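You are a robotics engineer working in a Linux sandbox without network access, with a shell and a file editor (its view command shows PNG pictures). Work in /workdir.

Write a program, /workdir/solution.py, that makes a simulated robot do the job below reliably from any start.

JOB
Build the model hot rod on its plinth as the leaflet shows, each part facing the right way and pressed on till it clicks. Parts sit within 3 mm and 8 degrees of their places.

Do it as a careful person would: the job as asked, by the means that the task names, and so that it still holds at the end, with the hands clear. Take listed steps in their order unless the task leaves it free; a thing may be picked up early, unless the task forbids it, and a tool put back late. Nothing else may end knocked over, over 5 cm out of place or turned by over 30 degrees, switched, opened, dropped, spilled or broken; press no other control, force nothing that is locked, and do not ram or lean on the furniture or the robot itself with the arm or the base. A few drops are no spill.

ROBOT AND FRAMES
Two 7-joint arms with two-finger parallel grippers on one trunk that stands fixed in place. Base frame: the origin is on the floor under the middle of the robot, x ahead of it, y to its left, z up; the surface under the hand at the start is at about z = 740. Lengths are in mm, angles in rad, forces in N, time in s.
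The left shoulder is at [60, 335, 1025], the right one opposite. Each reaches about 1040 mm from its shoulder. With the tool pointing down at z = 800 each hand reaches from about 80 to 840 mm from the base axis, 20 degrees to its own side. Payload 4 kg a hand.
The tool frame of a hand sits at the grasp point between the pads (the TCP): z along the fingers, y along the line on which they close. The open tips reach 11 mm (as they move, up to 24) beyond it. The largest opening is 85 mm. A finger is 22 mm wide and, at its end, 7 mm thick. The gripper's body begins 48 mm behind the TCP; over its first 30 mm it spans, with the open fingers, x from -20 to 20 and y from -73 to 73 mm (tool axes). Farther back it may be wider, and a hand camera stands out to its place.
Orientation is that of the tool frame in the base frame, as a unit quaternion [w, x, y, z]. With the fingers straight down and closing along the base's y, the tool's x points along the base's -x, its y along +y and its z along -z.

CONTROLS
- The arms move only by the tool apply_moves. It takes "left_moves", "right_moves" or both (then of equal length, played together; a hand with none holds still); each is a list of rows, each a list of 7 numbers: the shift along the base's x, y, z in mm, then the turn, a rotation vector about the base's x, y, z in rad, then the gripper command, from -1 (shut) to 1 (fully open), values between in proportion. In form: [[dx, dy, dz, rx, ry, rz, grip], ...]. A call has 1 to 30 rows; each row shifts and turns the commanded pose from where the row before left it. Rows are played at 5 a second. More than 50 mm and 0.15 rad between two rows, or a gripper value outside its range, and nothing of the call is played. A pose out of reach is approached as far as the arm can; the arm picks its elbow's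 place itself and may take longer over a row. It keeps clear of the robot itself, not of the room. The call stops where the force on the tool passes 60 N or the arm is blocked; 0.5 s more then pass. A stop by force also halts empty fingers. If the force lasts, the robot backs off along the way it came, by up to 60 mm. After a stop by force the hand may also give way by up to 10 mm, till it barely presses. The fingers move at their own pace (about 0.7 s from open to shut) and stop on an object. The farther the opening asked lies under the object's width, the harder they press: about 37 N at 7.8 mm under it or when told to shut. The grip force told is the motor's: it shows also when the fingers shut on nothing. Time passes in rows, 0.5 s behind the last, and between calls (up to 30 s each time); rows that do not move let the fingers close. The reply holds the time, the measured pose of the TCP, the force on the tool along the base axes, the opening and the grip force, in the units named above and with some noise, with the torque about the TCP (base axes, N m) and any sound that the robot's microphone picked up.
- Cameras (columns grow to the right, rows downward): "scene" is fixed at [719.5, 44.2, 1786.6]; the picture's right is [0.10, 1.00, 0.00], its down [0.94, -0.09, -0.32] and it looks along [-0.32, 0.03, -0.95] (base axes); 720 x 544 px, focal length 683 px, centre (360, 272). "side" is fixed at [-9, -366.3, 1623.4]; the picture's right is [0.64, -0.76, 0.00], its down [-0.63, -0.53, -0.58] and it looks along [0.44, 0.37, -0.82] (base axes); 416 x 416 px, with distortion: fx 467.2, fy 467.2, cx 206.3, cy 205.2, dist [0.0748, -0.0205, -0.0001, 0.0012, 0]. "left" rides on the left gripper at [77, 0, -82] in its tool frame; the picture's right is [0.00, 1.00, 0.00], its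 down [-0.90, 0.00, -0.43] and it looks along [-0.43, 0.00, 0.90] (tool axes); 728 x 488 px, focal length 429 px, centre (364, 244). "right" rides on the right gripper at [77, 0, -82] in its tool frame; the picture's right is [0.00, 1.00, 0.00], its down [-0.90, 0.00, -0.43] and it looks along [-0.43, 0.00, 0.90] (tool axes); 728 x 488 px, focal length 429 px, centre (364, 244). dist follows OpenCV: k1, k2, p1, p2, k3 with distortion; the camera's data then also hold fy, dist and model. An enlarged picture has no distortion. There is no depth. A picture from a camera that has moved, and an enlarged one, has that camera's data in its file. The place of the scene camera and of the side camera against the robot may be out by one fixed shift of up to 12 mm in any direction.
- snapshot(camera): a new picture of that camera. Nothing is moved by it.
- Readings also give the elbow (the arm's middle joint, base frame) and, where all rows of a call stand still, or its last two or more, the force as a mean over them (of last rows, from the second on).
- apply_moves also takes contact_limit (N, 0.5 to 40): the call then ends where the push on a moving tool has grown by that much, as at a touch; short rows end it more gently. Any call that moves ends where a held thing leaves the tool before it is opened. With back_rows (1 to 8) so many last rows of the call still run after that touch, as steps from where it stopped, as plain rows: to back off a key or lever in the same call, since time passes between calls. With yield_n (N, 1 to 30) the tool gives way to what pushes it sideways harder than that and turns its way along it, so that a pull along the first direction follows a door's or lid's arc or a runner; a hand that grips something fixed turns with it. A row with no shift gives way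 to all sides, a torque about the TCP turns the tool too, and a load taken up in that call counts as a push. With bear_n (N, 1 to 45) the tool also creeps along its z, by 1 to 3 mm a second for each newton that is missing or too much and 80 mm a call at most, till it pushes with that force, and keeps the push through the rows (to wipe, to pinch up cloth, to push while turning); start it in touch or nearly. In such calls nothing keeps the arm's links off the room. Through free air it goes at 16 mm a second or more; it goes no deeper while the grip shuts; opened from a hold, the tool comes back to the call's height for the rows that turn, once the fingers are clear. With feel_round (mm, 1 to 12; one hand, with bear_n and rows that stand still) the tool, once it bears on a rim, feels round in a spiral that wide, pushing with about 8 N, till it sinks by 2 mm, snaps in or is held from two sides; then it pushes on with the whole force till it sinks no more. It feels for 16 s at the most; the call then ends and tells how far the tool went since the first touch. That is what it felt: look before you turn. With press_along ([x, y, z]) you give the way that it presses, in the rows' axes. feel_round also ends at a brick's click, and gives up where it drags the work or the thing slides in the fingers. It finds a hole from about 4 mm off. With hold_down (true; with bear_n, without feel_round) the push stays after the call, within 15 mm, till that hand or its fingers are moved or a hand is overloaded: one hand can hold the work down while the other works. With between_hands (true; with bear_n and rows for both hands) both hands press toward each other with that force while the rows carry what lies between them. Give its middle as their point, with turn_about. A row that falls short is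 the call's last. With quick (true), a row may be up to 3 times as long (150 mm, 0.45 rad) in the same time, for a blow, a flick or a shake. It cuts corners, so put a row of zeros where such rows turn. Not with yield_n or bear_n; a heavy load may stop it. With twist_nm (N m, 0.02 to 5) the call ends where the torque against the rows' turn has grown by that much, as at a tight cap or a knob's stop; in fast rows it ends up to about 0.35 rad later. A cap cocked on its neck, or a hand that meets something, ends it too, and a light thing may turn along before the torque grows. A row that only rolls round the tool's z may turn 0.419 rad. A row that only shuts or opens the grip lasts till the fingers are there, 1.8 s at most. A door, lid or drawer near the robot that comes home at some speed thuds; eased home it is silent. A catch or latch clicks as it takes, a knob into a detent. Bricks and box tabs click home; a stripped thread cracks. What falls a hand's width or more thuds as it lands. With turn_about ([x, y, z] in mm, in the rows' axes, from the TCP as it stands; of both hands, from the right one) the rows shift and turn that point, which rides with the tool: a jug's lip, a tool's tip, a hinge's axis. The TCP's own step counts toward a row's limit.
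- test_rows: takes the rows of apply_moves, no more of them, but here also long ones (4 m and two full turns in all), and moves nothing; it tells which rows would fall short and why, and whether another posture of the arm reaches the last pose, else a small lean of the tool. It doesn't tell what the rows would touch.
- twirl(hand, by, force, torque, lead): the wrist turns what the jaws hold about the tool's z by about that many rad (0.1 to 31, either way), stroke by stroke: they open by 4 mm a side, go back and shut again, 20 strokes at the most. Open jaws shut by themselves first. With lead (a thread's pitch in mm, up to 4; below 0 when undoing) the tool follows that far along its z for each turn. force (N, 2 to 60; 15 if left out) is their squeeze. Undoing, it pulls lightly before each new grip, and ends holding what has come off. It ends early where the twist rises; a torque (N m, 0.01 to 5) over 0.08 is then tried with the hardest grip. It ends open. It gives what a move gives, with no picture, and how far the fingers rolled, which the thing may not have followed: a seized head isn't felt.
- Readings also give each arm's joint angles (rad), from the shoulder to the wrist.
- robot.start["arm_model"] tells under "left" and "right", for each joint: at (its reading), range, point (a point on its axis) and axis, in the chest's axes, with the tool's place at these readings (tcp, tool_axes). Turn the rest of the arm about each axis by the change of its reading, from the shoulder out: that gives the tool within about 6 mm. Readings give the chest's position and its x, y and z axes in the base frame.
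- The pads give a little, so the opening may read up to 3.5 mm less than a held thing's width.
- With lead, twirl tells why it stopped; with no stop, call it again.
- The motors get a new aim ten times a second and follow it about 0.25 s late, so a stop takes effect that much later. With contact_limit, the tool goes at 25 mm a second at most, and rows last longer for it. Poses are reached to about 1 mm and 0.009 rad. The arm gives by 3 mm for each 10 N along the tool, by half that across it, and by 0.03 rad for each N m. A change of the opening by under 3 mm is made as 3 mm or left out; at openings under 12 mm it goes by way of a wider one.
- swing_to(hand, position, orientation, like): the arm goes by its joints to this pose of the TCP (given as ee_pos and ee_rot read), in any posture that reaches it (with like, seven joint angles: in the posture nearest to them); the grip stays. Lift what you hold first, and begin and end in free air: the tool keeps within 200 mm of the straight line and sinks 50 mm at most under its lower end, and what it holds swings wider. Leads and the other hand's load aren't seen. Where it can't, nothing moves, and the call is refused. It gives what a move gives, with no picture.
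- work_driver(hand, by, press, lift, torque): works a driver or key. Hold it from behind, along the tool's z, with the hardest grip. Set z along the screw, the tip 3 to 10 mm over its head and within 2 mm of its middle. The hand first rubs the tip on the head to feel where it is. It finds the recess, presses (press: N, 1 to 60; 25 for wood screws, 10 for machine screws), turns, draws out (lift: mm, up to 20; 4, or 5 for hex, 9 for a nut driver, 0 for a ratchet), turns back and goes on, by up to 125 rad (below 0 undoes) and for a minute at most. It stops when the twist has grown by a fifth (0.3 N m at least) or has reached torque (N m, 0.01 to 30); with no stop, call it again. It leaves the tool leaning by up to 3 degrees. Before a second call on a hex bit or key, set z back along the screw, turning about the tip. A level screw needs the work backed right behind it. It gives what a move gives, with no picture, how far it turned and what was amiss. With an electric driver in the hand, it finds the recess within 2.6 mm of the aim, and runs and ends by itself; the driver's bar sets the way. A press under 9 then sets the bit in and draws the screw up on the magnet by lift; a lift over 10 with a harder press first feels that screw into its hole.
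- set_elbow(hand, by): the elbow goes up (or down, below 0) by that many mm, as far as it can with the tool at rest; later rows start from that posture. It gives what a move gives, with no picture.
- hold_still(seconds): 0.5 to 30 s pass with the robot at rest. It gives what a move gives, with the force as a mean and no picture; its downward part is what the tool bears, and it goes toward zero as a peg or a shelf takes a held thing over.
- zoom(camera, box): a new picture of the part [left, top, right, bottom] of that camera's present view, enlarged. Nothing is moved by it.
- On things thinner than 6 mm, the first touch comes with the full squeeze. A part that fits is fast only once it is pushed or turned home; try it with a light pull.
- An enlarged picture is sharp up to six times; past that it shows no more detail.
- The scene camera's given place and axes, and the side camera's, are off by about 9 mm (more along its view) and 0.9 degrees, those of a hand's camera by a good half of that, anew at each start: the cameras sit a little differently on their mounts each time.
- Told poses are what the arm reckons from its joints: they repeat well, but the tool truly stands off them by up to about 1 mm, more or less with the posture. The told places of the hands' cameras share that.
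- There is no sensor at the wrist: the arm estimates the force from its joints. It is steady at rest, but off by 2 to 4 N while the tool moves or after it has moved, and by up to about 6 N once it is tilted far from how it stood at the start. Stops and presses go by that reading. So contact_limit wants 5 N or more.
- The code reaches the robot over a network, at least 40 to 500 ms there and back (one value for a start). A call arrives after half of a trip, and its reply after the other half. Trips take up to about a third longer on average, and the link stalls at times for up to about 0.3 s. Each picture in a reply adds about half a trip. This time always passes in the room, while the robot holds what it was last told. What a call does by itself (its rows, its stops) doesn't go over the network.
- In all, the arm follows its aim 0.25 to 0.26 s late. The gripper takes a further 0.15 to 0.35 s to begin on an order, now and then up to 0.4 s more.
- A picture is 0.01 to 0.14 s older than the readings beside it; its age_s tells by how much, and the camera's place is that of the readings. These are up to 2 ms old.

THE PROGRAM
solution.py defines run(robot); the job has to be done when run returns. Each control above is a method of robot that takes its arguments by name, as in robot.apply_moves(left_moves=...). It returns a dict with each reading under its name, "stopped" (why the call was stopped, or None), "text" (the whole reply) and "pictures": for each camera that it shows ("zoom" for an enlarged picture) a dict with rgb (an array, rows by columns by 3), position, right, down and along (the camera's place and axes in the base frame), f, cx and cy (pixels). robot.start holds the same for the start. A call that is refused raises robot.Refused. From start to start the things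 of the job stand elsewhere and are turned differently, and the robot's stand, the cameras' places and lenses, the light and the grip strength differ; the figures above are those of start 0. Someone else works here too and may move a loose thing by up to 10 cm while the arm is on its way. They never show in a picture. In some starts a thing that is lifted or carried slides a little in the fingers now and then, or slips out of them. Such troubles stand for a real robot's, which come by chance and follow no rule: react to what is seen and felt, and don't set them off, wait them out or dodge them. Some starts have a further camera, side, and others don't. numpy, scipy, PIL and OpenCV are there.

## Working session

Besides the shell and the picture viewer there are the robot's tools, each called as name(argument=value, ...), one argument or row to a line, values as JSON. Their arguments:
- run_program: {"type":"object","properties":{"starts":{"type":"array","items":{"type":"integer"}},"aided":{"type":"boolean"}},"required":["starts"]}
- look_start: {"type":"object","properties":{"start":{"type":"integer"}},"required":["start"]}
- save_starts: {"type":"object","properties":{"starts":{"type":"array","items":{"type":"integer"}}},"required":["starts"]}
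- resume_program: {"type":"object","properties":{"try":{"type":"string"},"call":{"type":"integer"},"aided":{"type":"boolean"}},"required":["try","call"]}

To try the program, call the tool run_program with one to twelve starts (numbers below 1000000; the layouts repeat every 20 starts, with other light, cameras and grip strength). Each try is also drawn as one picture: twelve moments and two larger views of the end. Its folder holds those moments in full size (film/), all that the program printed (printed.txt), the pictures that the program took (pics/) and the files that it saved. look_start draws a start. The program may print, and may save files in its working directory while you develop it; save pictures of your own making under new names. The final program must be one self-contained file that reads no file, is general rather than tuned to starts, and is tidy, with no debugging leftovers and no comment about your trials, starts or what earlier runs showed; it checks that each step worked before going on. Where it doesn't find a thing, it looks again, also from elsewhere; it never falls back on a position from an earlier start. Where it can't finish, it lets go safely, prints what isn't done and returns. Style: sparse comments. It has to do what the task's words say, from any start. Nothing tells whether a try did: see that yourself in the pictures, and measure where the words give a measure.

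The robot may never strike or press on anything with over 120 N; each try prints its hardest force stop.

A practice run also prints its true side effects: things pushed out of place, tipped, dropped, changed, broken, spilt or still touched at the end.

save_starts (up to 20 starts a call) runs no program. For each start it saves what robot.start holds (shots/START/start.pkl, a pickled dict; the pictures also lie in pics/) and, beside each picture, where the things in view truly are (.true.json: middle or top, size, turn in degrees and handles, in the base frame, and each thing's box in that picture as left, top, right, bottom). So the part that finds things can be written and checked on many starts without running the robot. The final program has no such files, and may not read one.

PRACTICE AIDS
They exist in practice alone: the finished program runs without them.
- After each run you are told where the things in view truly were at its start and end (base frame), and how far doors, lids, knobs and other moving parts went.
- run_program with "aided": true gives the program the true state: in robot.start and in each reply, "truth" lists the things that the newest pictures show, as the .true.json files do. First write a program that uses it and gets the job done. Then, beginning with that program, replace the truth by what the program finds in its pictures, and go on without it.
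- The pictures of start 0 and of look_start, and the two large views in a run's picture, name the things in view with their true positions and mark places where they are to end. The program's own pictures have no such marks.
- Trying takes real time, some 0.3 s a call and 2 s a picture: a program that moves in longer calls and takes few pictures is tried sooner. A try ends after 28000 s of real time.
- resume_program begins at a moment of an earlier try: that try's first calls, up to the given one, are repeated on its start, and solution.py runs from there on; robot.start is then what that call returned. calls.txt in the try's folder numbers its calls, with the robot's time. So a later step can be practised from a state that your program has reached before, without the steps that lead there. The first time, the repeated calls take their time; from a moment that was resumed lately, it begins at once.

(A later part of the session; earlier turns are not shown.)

```bash
cd /workdir && cat src/d_gripper.py src/e_arm.py src/f_hand.py
```

```text
# ---------------------------------------------------------------- the gripper

DOWN = np.diag([-1.0, 1.0, -1.0])
CAMERA = pose((76.6, 0, -82.0), frame((-np.sin(0.4451), 0, np.cos(0.4451)), (-1, 0, 0)))


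def tip_reach(opening):
    """How far beyond the TCP the finger tips stand at this opening."""
    return np.sqrt(57.5 ** 2 - (opening / 2 - 5.7) ** 2) - 33.0


def link(a, b, half_width, radius):
    return np.vstack([rod((-half_width, *p), (half_width, *p), radius, 8) for p in (a, b)])


@lru_cache(None)
def gripper(opening):
    """The hand as a solid in its tool frame; the two pads come first."""
    y, tip = opening / 2, tip_reach(opening)
    swing = 0.8 * (1 - opening / 85)
    knuckle, joint = (y + 7.5, tip - 44.5), (y + 25.5, tip - 51)
    crank = (30.6 + 31.7 * np.cos(swing - 0.117), -83.5 + 31.7 * np.sin(swing - 0.117))
    finger = [box(11, (y, y + 7.5), (tip - 37.5, tip)),
              box(7.5, (y + 7, y + 13), (tip - 38, tip - 5)),
              link(knuckle, joint, 13.5, 6.5),
              link(knuckle, (13.2, -77.5), 17, 6.5),
              link(joint, crank, 16, 6.5),
              link(crank, (30.6, -83.5), 7, 8)]
    body = [np.vstack([box(15, 22, (-49, -48)), box(20, 43, (-102, -78))]),
            lathe((0, 0, 0), Z, [(-100, 39), (-180, 39), (-215, 47), (-300, 47)], 12),
            box((-57, -30), 19, (-123, -83)),
            np.vstack([box((64, 99), 18, (-118, -83)), box((35, 36), 6, (-130, -116))]),
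            box((30, 77), 47, (-172, -133))]
    return Solid([piece * [1, side, 1] for piece in finger for side in (1, -1)] + body)


@lru_cache(None)
def fingers(opening):
    """What the hand's own camera can see of it."""
    return Solid(gripper(opening).pieces[:13])


def hand_spheres(opening):
    """Rows of x, y, z and radius that cover the hand."""
    y, tip = opening / 2, tip_reach(opening)
    sides = [(0, y + 6, tip - 9, 15), (0, y + 7, tip - 28, 16), (0, y + 16, tip - 48, 23),
             (0, 52, -74, 29), (55, 24, -152, 35)]
    return np.array([(x, s * y, z, r) for x, y, z, r in sides for s in (1, -1)] + [
        (0, 0, -72, 33), (0, 0, -120, 44), (0, 0, -170, 46), (-42, 0, -103, 30), (81, 0, -100, 29)])


# ---------------------------------------------------------------- the arms

def reading_pose(reading, hand):
    w, x, y, z = reading[hand + '_ee_rot']
    return pose(reading[hand + '_ee_pos'], Rotation.from_quat([x, y, z, w]).as_matrix())


class Arm:
    """Kinematics of one arm, for many postures at once."""

    def __init__(self, start, hand):
        model = start['arm_model'][hand]
        chest = pose(start['chest position'], np.array(start['chest axes']).T)
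        self.at, self.limits = np.array(model['at']), np.array(model['range'])[:, 1]
        self.lower = np.array(model['range'])[:, 0]
        self.points = apply(chest, model['point'])
        self.axes = unit(np.array(model['axis']) @ chest[:3, :3].T)
        self.tool = chest @ pose(model['tcp'], frame(*np.array(model['tool_axes'])[[2, 1]]))
        self.skews = np.cross(np.eye(3), self.axes[:, None])

    def forward(self, q):
        """Tool poses, and a point and the direction of each joint's axis."""
        angles = (np.atleast_2d(q) - self.at)[..., None, None]
        turns = np.eye(3) + np.sin(angles) * self.skews + (1 - np.cos(angles)) * (self.skews @ self.skews)
        n = len(angles)
        R, p = np.broadcast_to(np.eye(3), (n, 3, 3)), np.zeros((n, 3))
        points, axes = np.empty((n, 7, 3)), np.empty((n, 7, 3))
        for j in range(7):
            points[:, j], axes[:, j] = R @ self.points[j] + p, R @ self.axes[j]
            R = R @ turns[:, j]
            p = points[:, j] - R @ self.points[j]
        T = np.tile(np.eye(4), (n, 1, 1))
        T[:, :3, :3], T[:, :3, 3] = R @ self.tool[:3, :3], R @ self.tool[:3, 3] + p
        return T, points, axes

    def margin(self, q):
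        """How far the joint nearest to its end is from it."""
        return np.minimum(self.limits - q, q - self.lower).min(-1)

    def solve(self, goals, q, rounds=25, ease=0.0):
        """Postures near the seeds q that reach the goals, and whether they do."""
        q = np.array(q, float)
        for k in range(rounds + 1):
            T, points, axes = self.forward(q)
            twist = Rotation.from_matrix(goals[..., :3, :3] @ T[:, :3, :3].transpose(0, 2, 1)).as_rotvec()
            error = np.c_[(goals[..., :3, 3] - T[:, :3, 3]) / 300, twist]
            if k == rounds or (not ease and abs(error).max() < 1e-3):
                return q, np.linalg.norm(error, axis=1) < 6e-3
            Jt = np.concatenate([np.cross(axes, T[:, None, :3, 3] - points) / 300, axes], 2)
            J = Jt.transpose(0, 2, 1)
            back = Jt @ np.linalg.inv(J @ Jt + 2e-3 * np.eye(6))
            drift = ease * self.easing(q) if k < rounds - 4 else np.zeros_like(q)
            step = drift + (back @ (error - (J @ drift[..., None])[..., 0])[..., None])[..., 0]
            q += step / np.maximum(1, abs(step).max(1, keepdims=True) / 0.5)
            q = np.clip(q, self.lower + 0.02, self.limits - 0.02)

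    def easing(self, q):
        """The way out of the joints' ends and toward an upright elbow."""
        push = np.maximum(0.6 - (q - self.lower), 0) - np.maximum(0.6 - (self.limits - q), 0)
        push[:, 2] -= 0.15 * q[:, 2]
        return push


class Trouble(Exception):
    """A step did not go as planned."""


class NoWay(Trouble):
    """An arm cannot get to where it is wanted."""


class Hemmed(NoWay):
    """A part cannot be taken where it lies."""


class Lost(Trouble):
    """A part cannot be found."""


class Unclear(Trouble):
    """A picture does not show how a part is held."""


class Hand:
    """One arm with its gripper and camera."""

    def __init__(self, cell, name):
        self.cell, self.name, self.arm = cell, name, Arm(cell.reading, name)
        self.side = 1 if name == 'left' else -1
        self.correction, self.wood = np.eye(4), None
        self.command = 85.0
        self.held, self.hold, self.width = None, None, 0.0
        self.seeds = np.random.default_rng(1).uniform(self.arm.lower, self.arm.limits, (400, 7))
        self.seeds[:, 1] = abs(self.seeds[:, 1]) * 0.6
        self.seeds[:, 0] *= 0.4
        self.seeds[:, 2] *= 0.5

    @property
    def other(self):
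        return self.cell.hands[HANDS[self.side > 0]]

    @property
    def T(self):
        return reading_pose(self.cell.reading, self.name)

    @property
    def q(self):
        return np.array(self.cell.reading[self.name + '_joint angles'])

    @property
    def opening(self):
        return float(np.clip(self.cell.reading[self.name + '_grip_width'], 0, 85))

    @property
    def force(self):
        return np.array(self.cell.reading[self.name + '_ft_force'])

    @property
    def is_empty(self):
        return self.opening < max(self.width - 8, 1.5)

    @property
    def load(self):
        return [(self.held.kind.shape, self.T @ self.hold)] if self.held else []

    @property
    def own_spheres(self):
        """Spheres round the hand and its load, in the tool frame."""
        spheres = hand_spheres(self.opening)
        if self.held:
            shape = self.held.kind.shape
            spheres = np.vstack([spheres, np.r_[apply(self.hold, shape.centre), shape.radius]])
        return spheres

    def spheres(self, q):
        """Centres and radii of spheres round the hand, its load and the arm, for each posture."""
        T, joints, _ = self.arm.forward(q)
        local = self.own_spheres
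        links = [joints[:, a] + t * (joints[:, b] - joints[:, a])
                 for a, b, n in ((6, 5, 2), (5, 3, 6), (3, 1, 6)) for t in np.arange(n) / n]
        centres = local[:, :3] @ T[:, :3, :3].transpose(0, 2, 1) + T[:, None, :3, 3]
        radii = np.r_[local[:, 3], 44, 48, 58, [50] * 5, 66, [52] * 5]
        return np.concatenate([centres, np.stack(links, 1)], 1), radii

    def clearance(self, q, low=False, other_q=None):
        """Room to the things and to the other arm; in low postures the hand itself is among the things."""
        centres, radii = self.spheres(q)
        room = self.cell.room(centres, 30 if low else CLUTTER) - radii
        theirs, their_radii = self.other.spheres(self.other.q if other_q is None else other_q)
        apart = np.linalg.norm(centres[:, :, None] - theirs.reshape(-1, 3), axis=3) - np.tile(their_radii, len(theirs))
        return np.minimum(room[:, -12 if low else 0:].min(1), (apart.min(2) - radii).min(1))

    def strain(self, q):
        """What speaks against a posture: joints near their ends, a straight arm, a low elbow, a long way."""
        elbow = self.arm.forward(q)[1][:, 3]
        return (40 * np.maximum(0.45 - self.arm.margin(q), 0) ** 2 + 3 * np.maximum(0.7 - q[:, 3], 0)
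                + np.maximum(1330 - elbow[:, 2], 0) / 120 + np.maximum(230 - self.side * elbow[:, 1], 0) / 80
                + 2 * np.maximum(0.25 - abs(q[:, 5]), 0) + 0.12 * abs(q - self.q).sum(1))

    def postures(self, goals, seeds=8, room=8, low=False, other_q=None):
        """For each tool pose the easiest clear posture and its strain (inf if there is none)."""
        goals = np.reshape(goals, (-1, 4, 4))
        starts = np.vstack([self.q, self.seeds[:seeds - 1]])
        q, reached = self.arm.solve(np.repeat(goals, seeds, 0), np.tile(starts, (len(goals), 1)), 30, ease=0.35)
        cost = np.full(len(q), np.inf)
        k = np.flatnonzero(reached & (self.arm.margin(q) > 0.08))
        if len(k):
            cost[k] = np.where(self.clearance(q[k], low, other_q) > room, self.strain(q[k]), np.inf)
        best = np.arange(len(goals)) * seeds + cost.reshape(-1, seeds).argmin(1)
        return q[best], cost[best]

    def above(self, tools):
        """The tool poses, each raised into free air."""
        local, raised, lifts = self.own_spheres, np.array(tools), np.arange(0, 260, 10)
        centres = local[:, :3] @ raised[:, :3, :3].transpose(0, 2, 1) + raised[:, None, :3, 3]
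        free = (self.cell.room(centres + lifts[:, None, None, None] * Z) - local[:, 3]).min(2) > 12
        raised[:, 2, 3] += lifts[np.where(free.any(0), free.argmax(0), -1)]
        return raised

    def access(self, tools, backs, other_q=None):
        """For tool poses among the things: postures in free air and down there, and their strain."""
        low, strain = self.postures(tools, low=True, other_q=other_q)
        entries = np.array(tools)
        entries[:, :3, 3] += backs
        high, reached = self.arm.solve(self.above(entries), low)
        reached &= (self.arm.margin(high) > 0.08) & (self.clearance(high, other_q=other_q) > 6)
        return high, low, np.where(reached & (abs(high - low).max(1) < 1), strain, np.inf)

    def is_clear(self, a, b, room):
        """Whether the swing between two postures keeps its distance, less so near its ends."""
        q = np.linspace(a, b, int(abs(b - a).max() / 0.05) + 3)
        found = self.clearance(q)
        tool = self.spheres(q)[0][:, :2].mean(1)
        allowed = [found[k] - 3 + 0.15 * np.linalg.norm(tool - tool[k], axis=1) for k in (0, -1)]
        return bool((found >= np.minimum(room, np.minimum(*allowed))).all())

    def detours(self, ends):
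        """Postures to pass through: the ends drawn back in several ways, and others at random."""
        ways = np.array([(-30, 0, 70), (-80, 0, 150), (0, 120, 30), (-120, 100, 220), (-60, 260, 120)]) * (1, self.side, 1)
        goals = np.array([shifted(T, way) for T in self.arm.forward(ends)[0] for way in ways])
        drawn, reached = self.arm.solve(goals, np.repeat(ends, len(ways), 0))
        scatter = np.random.default_rng(0).normal(size=(50, 7)) * np.linspace(0.3, 1, 50)[:, None]
        others = ends.mean(0) + scatter * [0.6, 0.5, 0.6, 0.5, 1, 1, 0.5]
        return np.vstack([drawn[reached], np.clip(others, self.arm.lower + 0.2, self.arm.limits - 0.2)])

    def route(self, goal, room=25):
        """Postures that lead to the goal, the goal last."""
        ends = np.array([self.q, goal])
        if self.is_clear(*ends, room):
            return [goal]
        vias = self.detours(ends)
        stops, clear = np.vstack([ends, vias[self.clearance(vias) > room]]), set()
        lengths = np.linalg.norm((stops[:, None] - stops) * [1, 1, 1, 1, 0.6, 0.6, 0.3], axis=2) + 0.2
        while (after := dijkstra(lengths, indices=1, return_predecessors=True)[1])[0] >= 0:
            path = [0]
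            while path[-1] != 1 and ((leg := (path[-1], after[path[-1]])) in clear or self.is_clear(*stops[list(leg)], room)):
                clear.add(leg)
                path.append(leg[1])
            if path[-1] == 1:
                return stops[path[1:]]
            lengths[leg] = lengths[leg[::-1]] = 0
        raise NoWay(f'no clear way for the {self.name} arm')

    def swing(self, goal, splits=2):
        T = self.arm.forward(goal)[0][0]
        path = self.arm.forward(np.linspace(self.q, goal, 9))[0][:, :3, 3]
        if splits == 0 or np.linalg.norm(path - np.linspace(path[0], path[-1], 9), axis=1).max() < 60:
            x, y, z, w = Rotation.from_matrix(T[:3, :3]).as_quat()
            try:
                return self.cell.call('swing_to', hand=self.name, position=T[:3, 3].tolist(),
                                      orientation=[w, x, y, z], like=goal.tolist())
            except self.cell.robot.Refused as refusal:
                if splits == 0:
                    raise NoWay(f'swing refused: {refusal}')
        self.swing((self.q + goal) / 2, splits - 1)
        return self.swing(goal, splits - 1)

    def travel(self, goal):
        """Goes to a posture through free air."""
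        for stop in self.route(goal):
            reply = self.swing(stop)
            if reply['stopped']:
                raise Trouble(f'the {self.name} arm was stopped: {reply["stopped"]}')

    def rows(self, shift, twist=np.zeros(3), step=30.0, count=1):
        n = int(max(count, np.ceil(np.linalg.norm(shift) / step), np.ceil(np.linalg.norm(twist) / 0.12)))
        return [(np.r_[shift, twist] / n).tolist() + [self.command / 42.5 - 1]] * n

    def play(self, rows, **options):
        while True:
            reply = self.cell.call('apply_moves', **{self.name + '_moves': rows[:30]}, **options)
            rows = rows[30:]
            if reply['stopped'] or not rows:
                return reply

    def move(self, T, step=30.0, **options):
        """Goes to a tool pose in a straight line."""
        now = self.T
        twist = turn_vector(T[:3, :3] @ now[:3, :3].T)
        return self.play(self.rows(T[:3, 3] - now[:3, 3], twist, step), **options)

    def glide(self, T, touch=None):
        """A straight move that has to arrive; with touch it gives up at that much contact."""
        reply = self.move(T, **({'contact_limit': touch} if touch else {}))
        if reply['stopped'] or gap(self.T, T)[0] > 4:
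            raise Trouble(f'the {self.name} hand did not get through: {reply["stopped"] or "out of reach"}')

    def shift(self, by, step=30.0, **options):
        return self.play(self.rows(np.asarray(by, float), step=step), **options)

    def feed(self, goal, way, force):
        """Moves along a way toward a pose till the push reaches a force; gives how far short of it the hand stays."""
        unloaded = self.force
        self.shift(((goal[:3, 3] - self.T[:3, 3]) @ way + 1) * way, step=1.0, contact_limit=6)
        for _ in range(25):
            short = (goal[:3, 3] - self.T[:3, 3]) @ way
            if short < 1.2 or (unloaded - self.force) @ way > force:
                break
            self.shift(1.8 * way, step=0.9)
        note('fed', short, self.T[:3, 3] - goal[:3, 3], self.force)
        return short

    def withdraw(self):
        """Rises into free air; an empty hand first backs out along its fingers."""
        if not self.held and self.above([self.T])[0, 2, 3] > self.T[2, 3] + 15:
            self.move(self.T @ pose(-40 * Z), step=10.0)
        self.move(self.above([self.T])[0])

    def set_opening(self, opening):
        self.command = float(np.clip(opening, 0, 85))
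        return self.play(self.rows(np.zeros(3), count=3))

    def zoom(self, point, radius, tiles):
        """The view round a point, put together from tiles x tiles enlarged pictures."""
        wide = self.cell.robot.start['pictures'][self.name]
        size = np.array(wide['rgb'].shape[1::-1])
        q = apply(inverse(self.T @ CAMERA @ self.correction), point)
        eighths = np.clip(np.ceil(16 * wide['f'] * radius / q[2] / size[1] / tiles), 1, 8 // tiles)
        tile = (size * eighths / 8).astype(int)
        middle = wide['f'] * q[:2] / q[2] + [wide['cx'], wide['cy']]
        corner = np.clip(middle - tile * tiles / 2, 0, size - tile * tiles).astype(int)
        boxes = [[np.r_[corner + tile * (i, j), corner + tile * (i + 1, j + 1)].tolist() for i in range(tiles)]
                 for j in range(tiles)]
        grid = [[self.cell.robot.zoom(camera=self.name, box=b)['pictures']['zoom'] for b in row] for row in boxes]
        return grid[0][0] if tiles == 1 else dict(grid[0][0], rgb=stitched([[p['rgb'] for p in row] for row in grid]))

    def look(self, point=None, radius=None, tiles=1, settle=True):
        """A picture from this hand: the whole view, or enlarged round a point."""
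        if settle:
            self.cell.call('hold_still', seconds=0.5)
        if point is None:
            picture = self.cell.robot.snapshot(camera=self.name)['pictures'][self.name]
        else:
            picture = self.zoom(point, radius, tiles)
        view = View(picture, self.correction)
        view.hand, view.tool = self, self.T
        view.blockers = [(fingers(round(self.opening)), self.T), (gripper(round(self.other.opening)), self.other.T)]
        return view

    def go_any(self, goals):
        """Travels to the easiest of these tool poses, if there is one."""
        q, cost = self.postures(np.array(goals), seeds=5, room=25)
        for k in np.argsort(cost)[:3]:
            if cost[k] < 9:
                try:
                    self.travel(q[k])
                    return True
                except NoWay:
                    continue
        return False

    def go_view(self, point, direction, distance, rolls=(0, 0.4, -0.4, np.pi), high=0.1):
        """Takes the camera to where it sees the point along the direction, high in its picture."""
        eye, axes = point - distance * unit(direction), frame(direction, X)
        return self.go_any([pose(eye, axes @ turn(roll * Z) @ turn(-high * X)) @ inverse(CAMERA) for roll in rolls])

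    def park(self):
        place = np.array([300, 450 * self.side, 1030])
        if np.linalg.norm(self.T[:3, 3] - place) > 20:
            self.go_any([pose(place, turn(a * Z) @ DOWN) for a in np.arange(8) * np.pi / 4])
```

```bash
cd /workdir && cat src/h_grasps.py src/h_kcell.py src/j_plan.py
```

```text
# ---------------------------------------------------------------- ways to hold a part

HALF_ROLL = pose(R=turn(np.pi * Z))
STEEPEST, REGRASP, SPARE, ROOMY = 1.26, 4.0, 9, 12.0


def pinches(shape, axis):
    """Sound pinches along an axis, each as (tool pose on the part, width, middle of contact, its spread)."""
    u = across(axis)
    steps = np.arange(-np.ceil(shape.radius), shape.radius) + 0.5
    cells = (steps[:, None, None] * u + steps[:, None] * np.cross(axis, u)).reshape(-1, 3)
    cells += shape.centre - axis * (shape.centre @ axis)
    low, high = shape.spans(cells, axis)
    cells, low, high = (values[low < high] for values in (cells, low, high))
    found, pitch = [], np.sqrt(len(cells)) / 18 + 0.5
    for angle in np.arange(48) * np.pi / 24:
        R = frame(turn(angle * axis) @ u, axis)
        x, _, z = (cells @ R).T
        sides = np.arange(-12, 13) * 1.3 * pitch + (x.min() + x.max()) / 2
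        sides, tips = (v.reshape(-1, 1) for v in np.meshgrid(sides, np.arange(z.min() + 5, z.max() + 8, pitch)))

        def faces(margin):
            under = (abs(x - sides) < 11 + margin) & (z < tips + margin)
            return np.where(under, low, 99).min(1), np.where(under, high, -99).max(1)

        (bottom, top), (outer_bottom, outer_top) = faces(-1.5), faces(1.5)
        contact = (abs(x - sides) < 11) & (z < tips) & (low < bottom[:, None] + 0.6) & (high > top[:, None] - 0.6)
        sound = (outer_top - top < 0.25) & (bottom - outer_bottom < 0.25) & (contact.sum(1) > 5)
        sound &= ~((abs(x - sides) < 20) & (z < tips - 40)).any(1) & (top - bottom < 76)
        for k in np.flatnonzero(sound):
            width, level, touched = top[k] - bottom[k], (top[k] + bottom[k]) / 2, cells[contact[k]]
            found.append((pose(R @ (sides[k, 0], level, tips[k, 0] - tip_reach(width)), R), width,
                          touched.mean(0) + level * axis, np.sqrt(touched.var(0).sum())))
    return found


def tilt_of(tools):
    return np.arccos(np.clip(-tools[..., 2, 2], -1, 1))


@lru_cache(None)
def swept_hand(width):
    """The space that the gripper needs to close on a thing of this width, and points on its surface."""
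    opening = min(width + SPARE, 85)
    pad = box(11, (width / 2, opening / 2 + 7.5), (tip_reach(opening) - 37.5, tip_reach(width)))
    solid = Solid([pad, pad * [1, -1, 1]] + gripper(opening).pieces[2:])
    fine, coarse = solid.surface(3.0)[0], solid.surface(9.0)[0]
    return solid, np.vstack([fine[fine[:, 2] > -40], coarse[coarse[:, 2] <= -40], *solid.pieces[:2]])


def tightest(tool, width, things):
    """The least room between the gripper and the things, with a point and its distance that prove it."""
    solid, points = swept_hand(round(width))
    points = apply(tool, points)
    found = (ROOMY, np.zeros(3), ROOMY)
    for shape, T in things:
        local = apply(inverse(T), points)
        near = np.flatnonzero(((local > shape.low - ROOMY) & (local < shape.high + ROOMY)).all(1))
        if not len(near):
            continue
        apart = shape.distance(local[near])
        if shape in (MAT, RACK):
            apart = np.where(apart > 0, 3 * apart + 1.3, apart)
        if apart.min() < found[0]:
            found = (apart.min(), points[near[apart.argmin()]], max(apart.min(), 0))
        if shape not in (MAT, RACK) and apart.min() < found[0] + 4:
            theirs = apply(T, shape.edge_points)
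            apart = solid.distance(apply(inverse(tool), theirs))
            if apart.min() < found[0]:
                found = (apart.min(), theirs[apart.argmin()], 0)
    return found


def floor_cost(tools, width, floor):
    """What speaks against each of these tool poses over a floor of this height."""
    solid = swept_hand(round(width))[0]
    tilt, room = tilt_of(tools), (tools[:, 2, :3] @ solid.outermost.T).min(1) + tools[:, 2, 3] - floor
    return np.where((tilt < STEEPEST) & (room > 0.1), tilt ** 2 + 2 / np.maximum(room, 1), np.inf)


def room_cost(room):
    return np.where(room > 1.2, 5 / np.maximum(room, 1), np.inf)


def resting(shape, R):
    """The pose of a shape, so turned, that touches the floor under the origin."""
    return pose(-R @ shape.centre * [1, 1, 0] - Z * (shape.corners @ R[2]).min(), R)


class Grasps:
    """All pinches on a kind of part, what speaks against each, and how they turn it over on the table."""

    def __init__(self, kind):
        found = [pinch for axis in kind.pinch_axes for pinch in pinches(kind.shape, axis)]
        found += [(G @ HALF_ROLL, *rest) for G, *rest in found]
        self.tools, self.widths, middles, spreads = (np.array(v) for v in zip(*found))
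        self.by_width = [(w, np.flatnonzero(self.widths.round() == w)) for w in np.unique(self.widths.round())]
        self.family = np.unique(self.tools[:, :3, :3].round(3) + 0.0, axis=0, return_inverse=True)[1].ravel()
        on_pad = np.einsum('nji,nj->ni', self.tools[:, :3, :3], middles - self.tools[:, :3, 3])
        depths = np.minimum(tip_reach(self.widths) - on_pad[:, 2], 12 - abs(on_pad[:, 0])).clip(1, 12)
        self.costs = (5 / (np.minimum(spreads, 7) + 0.5) + 9 / depths
                      + 0.03 * np.linalg.norm(middles - kind.shape.centre, axis=1))
        axes = self.tools[:, :3, 1]
        lever = np.linalg.norm(np.cross(middles * [1, 1, 0], axes), axis=1)
        self.push_costs = np.where(abs(axes[:, 2]) < 0.3, 0.4 * lever / (spreads + 1), np.inf)
        faces = [face for face in resting_faces(kind.shape) if face[1] > 0.11] + [(X, 0)] * kind.round
        self.rests = [resting(kind.shape, frame(up, across(up)).T) for up, _ in faces]
        self.releases = [(k, T, 0.3 / (topple + 0.1)) for k, (T, (_, topple)) in enumerate(zip(self.rests, faces))]
        for k, (up, topple) in enumerate(faces):
            self.releases += [(k, resting(kind.shape, self.rests[k][:3, :3] @ turn(lean * axis)), 0.3 / topple + 2)
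                              for axis in kind.pinch_axes if abs(axis @ up) < 0.25 and topple > 0.25
                              for lean in min(0.26, 0.55 * topple) * np.array([1, -1])]
        self.taking = np.array([self.floor_costs(T, 0) for T in self.rests]) + self.costs
        self.leaving = np.array([self.floor_costs(T, 0) + cost + REGRASP for _, T, cost in self.releases])

    def floor_costs(self, T, floor):
        costs = np.empty(len(self.tools))
        for width, k in self.by_width:
            costs[k] = floor_cost(T @ self.tools[k], width, floor)
        return costs

    def mount_costs(self, T):
        tilt = tilt_of(T @ self.tools)
        return np.where(tilt < 0.9, 25 * tilt ** 2 + self.push_costs, np.inf)


class Rooms:
    """Upper bounds on the room that each grasp has at one pose of the part, made exact on demand."""

    def __init__(self, grasps, T, things, wanted):
        self.grasps, self.tools, self.things = grasps, T @ grasps.tools, things
        self.bounds = np.where(wanted, ROOMY, 0)
        self.exact = ~wanted

    def settle(self, k):
        """Works out grasp k, and what follows for the others; tells whether that was known already."""
        if self.exact[k]:
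            return True
        room, point, apart = tightest(self.tools[k], self.grasps.widths[k], self.things)
        for width, j in self.grasps.by_width:
            j = j[(self.bounds[j] > max(apart, 1.2)) & ~self.exact[j]]
            if len(j):
                local = np.einsum('nji,nj->ni', self.tools[j, :3, :3], point - self.tools[j, :3, 3])
                self.bounds[j] = np.minimum(self.bounds[j], swept_hand(round(width))[0].distance(local).clip(0) + apart)
        self.bounds[k], self.exact[k] = room, True
        return False


class Kind:
    """A kind of part: it is best pressed on over its crown, and twins are the turns that leave it as it is."""

    def __init__(self, name, side, model, pinch_axes, crown, twins=(0,), depth=5.0):
        self.name, self.side, self.pinch_axes, self.crown, self.depth = name, side, pinch_axes, crown, depth
        self.shape = Shape(*model)
        self.twins = [pose(R=turn(a * Z)) for a in twins]
        self.round = len(twins) > 2

    @cached_property
    def templates(self):
        return Templates(self.shape)

    @cached_property
    def grasps(self):
        return Grasps(self)

    @cached_property
    def turns(self):
        ups = [turn(a * Y) @ Z for a in np.linspace(0, np.pi, 17)] if self.round else sphere_points(250)
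        return upright_on(ups, 36)

    def same(self, A, B, distance=3.0, angle=0.3):
        return any(np.less(gap(A @ twin, B, self.shape.centre), (distance, angle)).all() for twin in self.twins)


SPINS, HALF_TURNS = np.arange(24) * np.pi / 12, (0, np.pi)
NARROW = Kind('narrow wheel', 'left', wheel_model(20.0, 12.0), [Y], (0, 0, 12), SPINS, 8.7)
WIDE = Kind('wide wheel', 'right', wheel_model(24.9, 22.0), [Y], (0, 0, 22), SPINS, 18.5)
ENGINE = Kind('engine block', 'left', engine_model(), [X, Y], (0, 0, 35))
BLOWER = Kind('blower', 'left', blower_model(), [X, Y, Z], (0, 0, 20))
SCOOP = Kind('air scoop', 'left', scoop_model(), [X, Y, Z], (2, 0, 18))
RADIATOR = Kind('radiator', 'left', radiator_model(), [X, Y], (0, 0, 44))
LAMPS = Kind('headlamp bar', 'left', lamps_model(), [X, Y, Z], (0, 0, 12))
EXHAUST = Kind('exhaust', 'left', exhaust_model(), [X, Y], (0, -5, 31))
BODY = Kind('body', 'right', body_model(), [X, Y], (0, 0, 9))
SEAT = Kind('seat', 'right', seat_model(), [turn(0.05 * Y) @ X, Y, Z], (-5, 0, 11))
COLUMN = Kind('steering column', 'right', column_model(), [X, Y], (-3, 0, 42))
WINDSCREEN = Kind('windscreen', 'right', windscreen_model(), [X, Y], (5, 0, 33))
ROLL_BAR = Kind('roll bar', 'right', roll_bar_model(), [X, Y], (0, 0, 64), HALF_TURNS)
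TANK = Kind('tank', 'right', tank_model(), [X, Y], (0, 0, 35), HALF_TURNS)
EASIEST_FIRST = [BODY, ENGINE, SCOOP, RADIATOR, TANK, ROLL_BAR, WIDE, NARROW, EXHAUST, SEAT, BLOWER, WINDSCREEN,
                 LAMPS, COLUMN]

ENGINE_TOP, BLOWER_TOP, FLOOR, DASH = DECK + 29.9, DECK + 29.9 + 14.7, DECK + 8.7, DECK + 30.4
LEAFLET = [(kind, pose((x, side * y, z), frame(side * Y, side * X)))
           for kind, (x, y, z) in ((NARROW, FRONT_AXLE), (WIDE, REAR_AXLE)) for side in (1, -1)] + [
    (ENGINE, pose((-48, 0, DECK))),
    (EXHAUST, pose((-48, -31, DECK))), (EXHAUST, pose((-48, 31, DECK)) @ HALF_ROLL),
    (BLOWER, pose((-48, 0, ENGINE_TOP))), (SCOOP, pose((-48, 0, BLOWER_TOP))),
    (LAMPS, pose((-104, 0, DECK))), (RADIATOR, pose((-87, 0, DECK))),
    (BODY, pose((26, 0, DECK))),
    (COLUMN, pose((10, -12.6, FLOOR))), (SEAT, pose((41.4, -12.6, FLOOR))), (SEAT, pose((41.4, 12.6, FLOOR))),
    (WINDSCREEN, pose((-6, 0, DASH))),
    (TANK, pose((97, 0, DECK))), (ROLL_BAR, pose((73, 0, DECK)))]


# ---------------------------------------------------------------- the work cell

CLUTTER = 75
CAR_ZONE = Solid([box(135, 62, (0, 118))])
STAND_ZONE = Shape([('any', np.vstack([box((-3, 400), 212, (0, 8)), box((153, 400), 212, (260, 270))]))], step=10)
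ANY_STAND = Solid([box((530, 1100), (-450, 550), (TABLE, TABLE + 275))])


class Part:
    """A loose part; its pose is None while it is not known."""

    def __init__(self, kind):
        self.kind, self.T, self.last_seen = kind, None, None
        self.sure = self.given_up = False
        self.routes, self.rests = None, []

    @property
    def centre(self):
        return apply(self.T, self.kind.shape.centre)


class Cell:
    """The robot, and what is known of the things on the table."""

    def __init__(self, robot):
        self.robot, self.reading = robot, robot.start
        self.clicks, self.popped = 0, False
        self.hands = {name: Hand(self, name) for name in HANDS}
        self.plinth = self.stand = None
        self.mats, self.boards = {}, []
        self.parts = [Part(kind) for kind, _ in LEAFLET]
        self.built, self.car = [(CHASSIS, np.eye(4))], CHASSIS

    def call(self, control, **arguments):
        self.reading = getattr(self.robot, control)(**arguments)
        heard = str(self.reading.get('heard'))
        self.clicks += heard.count('snap') - heard.count('pop')
        self.popped |= 'pop' in heard
        return self.reading

    def room(self, points, clutter=CLUTTER):
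        """Distance from the space that the things on the table may take up."""
        zones = [(ANY_STAND, np.eye(4)) if self.stand is None else (STAND_ZONE, self.stand)]
        if len(self.built) > 5:
            zones.append((CAR_ZONE, self.plinth))
        flat = points.reshape(-1, 3)
        apart = [flat[:, 2] - TABLE - clutter] + [zone.distance(apply(inverse(T), flat)) for zone, T in zones]
        return np.min(apart, 0).reshape(points.shape[:-1])

    def loose(self, without=None):
        return [(part.kind.shape, part.T) for part in self.parts if part.T is not None and part is not without]

    def fixtures(self):
        return [(STAND_ZONE, self.stand)] + [(shape, self.plinth @ place) for shape, place in self.built]

    def things(self, without=None):
        return self.boards + self.fixtures() + self.loose(without)

    def floor_at(self, point, margin=25):
        """The height of the floor at a point, counting the boards that reach well beyond it."""
        on_board = any((abs(apply(inverse(T), point)[:2]) < shape.high[:2] - margin).all() for shape, T in self.boards)
        return TABLE + BOARD * on_board

    def add_to_car(self, part, place):
        self.parts.remove(part)
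        self.clicks, self.popped = len(self.built), False
        self.built.append((part.kind.shape, place))
        self.car = Assembly(self.built)


# ---------------------------------------------------------------- planning

def spun(kind, T):
    """The poses to try for a part: a wheel's spin is free, and its x axis is best upward."""
    if not kind.round:
        return [T]
    axle = T[:3, 2]
    T = pose(T[:3, 3], frame(axle, np.cross(axle, Z) if abs(axle[2]) < 0.999 else Y))
    return [T] if abs(axle[2]) < 0.5 else [T @ twin for twin in kind.twins[::4]]


def strains(hand, grasps, T, costs, backs):
    """What the arm has against each grasp on a part at T, going by the best one of each orientation."""
    order = np.argsort(costs)[:np.isfinite(costs).sum()]
    families, first = np.unique(grasps.family[order], return_index=True)
    found = np.full(grasps.family.max() + 1, np.inf)
    if len(order):
        tools = T @ grasps.tools[order[first]]
        found[families] = 0.6 * hand.access(tools, backs(tools))[2]
    return found[grasps.family]


def along_tool(tools):
    return -40 * tools[..., :3, 2]


class Routes:
    """For one hand: the cost of putting a part on with each grasp, and of getting there by turning it over."""

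    def __init__(self, cell, hand, part, place):
        grasps, M = part.kind.grasps, cell.plinth @ place
        self.mount = grasps.mount_costs(M)
        self.mount += strains(hand, grasps, M, self.mount + grasps.costs, lambda _: 25 * M[:3, 2])
        self.rooms = Rooms(grasps, M, cell.things(part), np.isfinite(self.mount))
        for costs in grasps.taking:
            while not self.rooms.settle((costs + self.direct).argmin()):
                pass
        rests = [rest for rest, _, _ in grasps.releases]
        stale = np.array([6.0 * part.rests.count(rest) for rest in rests])
        self.to_go = np.full(len(grasps.rests), 99.0)
        for _ in range(5):
            self.onward = grasps.leaving + (self.to_go[rests] + stale)[:, None]
            totals = grasps.taking + np.minimum(self.direct, self.onward.min(0))
            self.to_go, self.next = totals.min(1).clip(0, 99), totals.argmin(1)

    @property
    def direct(self):
        return self.mount + room_cost(self.rooms.bounds)


def free_spots(cell, hand, part, count=7):
    """Places on and beside the hand's mat with most room for the part, and what speaks against each."""
    radius = part.kind.shape.radius
    on_mat = table_grid((0, 0), (MAT.high[:2] - radius) // 15 * 15, 15).reshape(-1, 2)
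    beside = table_grid((0, hand.side * (MAT.high[1] + radius + 20)), (60, 0), 20).reshape(-1, 2)
    spots = apply(cell.mats[hand.name], [(*xy, BOARD) for xy in on_mat] + [(*xy, 0) for xy in beside])
    spots[:, 2] = [TABLE + BOARD] * len(on_mat) + [TABLE] * len(beside)
    others = np.vstack([apply(T, shape.edge_points[::3]) for shape, T in cell.fixtures() + cell.loose(part)])
    free = cKDTree(others[:, :2]).query(spots[:, :2])[0] - radius
    costs = np.where(free > 8, 40 / np.clip(free, 8, 70), np.inf) + 0.3 * (spots[:, 2] == TABLE)
    found = []
    while len(found) < count and np.isfinite(costs.min()):
        found.append((spots[costs.argmin()], costs.min()))
        costs[np.linalg.norm(spots - found[-1][0], axis=1) < 35] = np.inf
    return found


def find_spot(cell, hand, part, grip, width, rest, T):
    """Where to let the part go, turned as T, so that it can be taken up well again; and a posture over there."""
    grasps, things = part.kind.grasps, cell.things(part)
    following = part.routes.next[rest]
    again, again_width = grasps.rests[rest] @ grasps.tools[following], grasps.widths[following]
    options = [(pose(spot, turn(a * np.pi / 6 * Z)), cost) for spot, cost in free_spots(cell, hand, part) for a in range(12)]
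    if not options:
        return None
    places, costs = (np.array(v) for v in zip(*options))
    high, _, strain = hand.access(places @ T @ grip, 20 * Z)
    costs = costs + 0.6 * strain
    k = np.flatnonzero(np.isfinite(costs))
    if len(k):
        costs[k] += 0.6 * hand.access(places[k] @ again, along_tool(places[k] @ again))[2]
    best, least = None, np.inf
    for k in np.argsort(costs):
        if costs[k] + 2 * room_cost(ROOMY) >= least:
            break
        cost = costs[k] + room_cost(tightest(places[k] @ T @ grip, width, things)[0])
        cost += room_cost(tightest(places[k] @ again, again_width, things)[0])
        if cost < least:
            best, least = (places[k], high[k]), cost
    return best


def plan_pick(cell, hand, part, aside):
    """The best grasp: the tool's pose, the width, and the way to let go on the table (None: onto the car)."""
    grasps, routes, things, plans = part.kind.grasps, part.routes, cell.things(part), []
    for T in spun(part.kind, part.T):
        pick = grasps.costs + grasps.floor_costs(T, cell.floor_at(part.centre))
        pick += strains(hand, grasps, T, pick, along_tool)
        rooms = Rooms(grasps, T, things, np.isfinite(pick))
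        onward, spot_searches = routes.onward + 3, 0
        elsewhere = onward.min(0)
        while spot_searches < 8:
            direct = routes.direct + (np.inf if aside else 0)
            total = pick + room_cost(rooms.bounds) + np.minimum(direct, elsewhere)
            k = total.argmin()
            if not np.isfinite(total[k]):
                break
            if not rooms.settle(k) or (direct[k] <= elsewhere[k] and not routes.rooms.settle(k)):
                continue
            tool, width = T @ grasps.tools[k], grasps.widths[k]
            if not np.isfinite(hand.access(tool[None], along_tool(tool))[2][0]):
                pick[grasps.family == grasps.family[k]] = np.inf
                continue
            release = None if direct[k] <= elsewhere[k] else onward[:, k].argmin()
            if release is None or find_spot(cell, hand, part, grasps.tools[k], width, *grasps.releases[release][:2]):
                plans.append((total[k], T, tool, width, release))
                break
            onward[release, grasps.family == grasps.family[k]] = np.inf
            elsewhere, spot_searches = onward.min(0), spot_searches + 1
    if not plans:
        raise Hemmed(f'no way to take the {part.kind.name}')
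    cost, part.T, *plan = min(plans, key=lambda found: found[0])
    note('plan', part.kind.name, hand.name, cost, 'up', part.T[2, :3], 'tilt', np.degrees(tilt_of(plan[0])), 'w', plan[1],
         'room', tightest(plan[0], plan[1], things)[0], None if plan[2] is None else grasps.releases[plan[2]][1][2, :3])
    return plan


def fingertip_poses(cell, point, leans):
    """Poses in which the shut fingers touch a point of the car from above, each with its lean."""
    for lean, bearing, roll in [(0, 0, roll) for roll in range(4)] + list(itertools.product(leans, range(8), range(4))):
        R = cell.plinth[:3, :3] @ turn(turn(bearing * np.pi / 4 * Z) @ X * lean) @ turn(roll * np.pi / 2 * Z) @ DOWN
        tips = box(11, 7.5, (tip_reach(0),) * 2) @ R.T
        yield pose(point - tips[tips[:, 2] < tips[:, 2].min() + 0.5].mean(0), R), lean


def plan_press(hand, options, way, things, other_q=None):
    """The best of these (cost, tool pose) pairs for the shut hand: the pose, and the postures from free air to it."""
    options = sorted(options, key=lambda option: option[0])
    for first in range(0, len(options), 80):
        costs, tools = (np.array(v) for v in zip(*options[first:first + 80]))
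        high, low, strain = hand.access(tools, -20 * way, other_q)
        for k in np.argsort(costs + 0.4 * strain)[:np.isfinite(strain).sum()]:
            if tightest(shifted(tools[k], -3 * way), 0, things)[0] > 1:
                note('press plan', costs[k], strain[k], np.degrees(tilt_of(tools[k])))
                return tools[k], np.linspace(high[k], low[k], 3)
    raise NoWay(f'no way for the {hand.name} hand to press on the car')


def plan_hold_down(cell, worker, tool, postures):
    """How the other hand can press the chassis down near the work, clear of the worker in these postures."""
    centres, radii = worker.spheres(postures)
    work_x, local, options = apply(inverse(cell.plinth), tool[:3, 3])[0], hand_spheres(0), []
    for x, z in HOLD_DOWN_SPOTS:
        for T, lean in fingertip_poses(cell, apply(cell.plinth, (x, 0, z)), (0.3, 0.55, 0.8)):
            apart = np.linalg.norm(apply(T, local[:, :3])[:, None, None] - centres, axis=3) - radii - local[:, 3, None, None]
            if apart.min() > 10:
                options.append((abs(x - work_x) / 30 + 3 * lean ** 2 + 10 / min(apart.min(), 30), T))
    return plan_press(worker.other, options, -Z, cell.things(), postures)
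```

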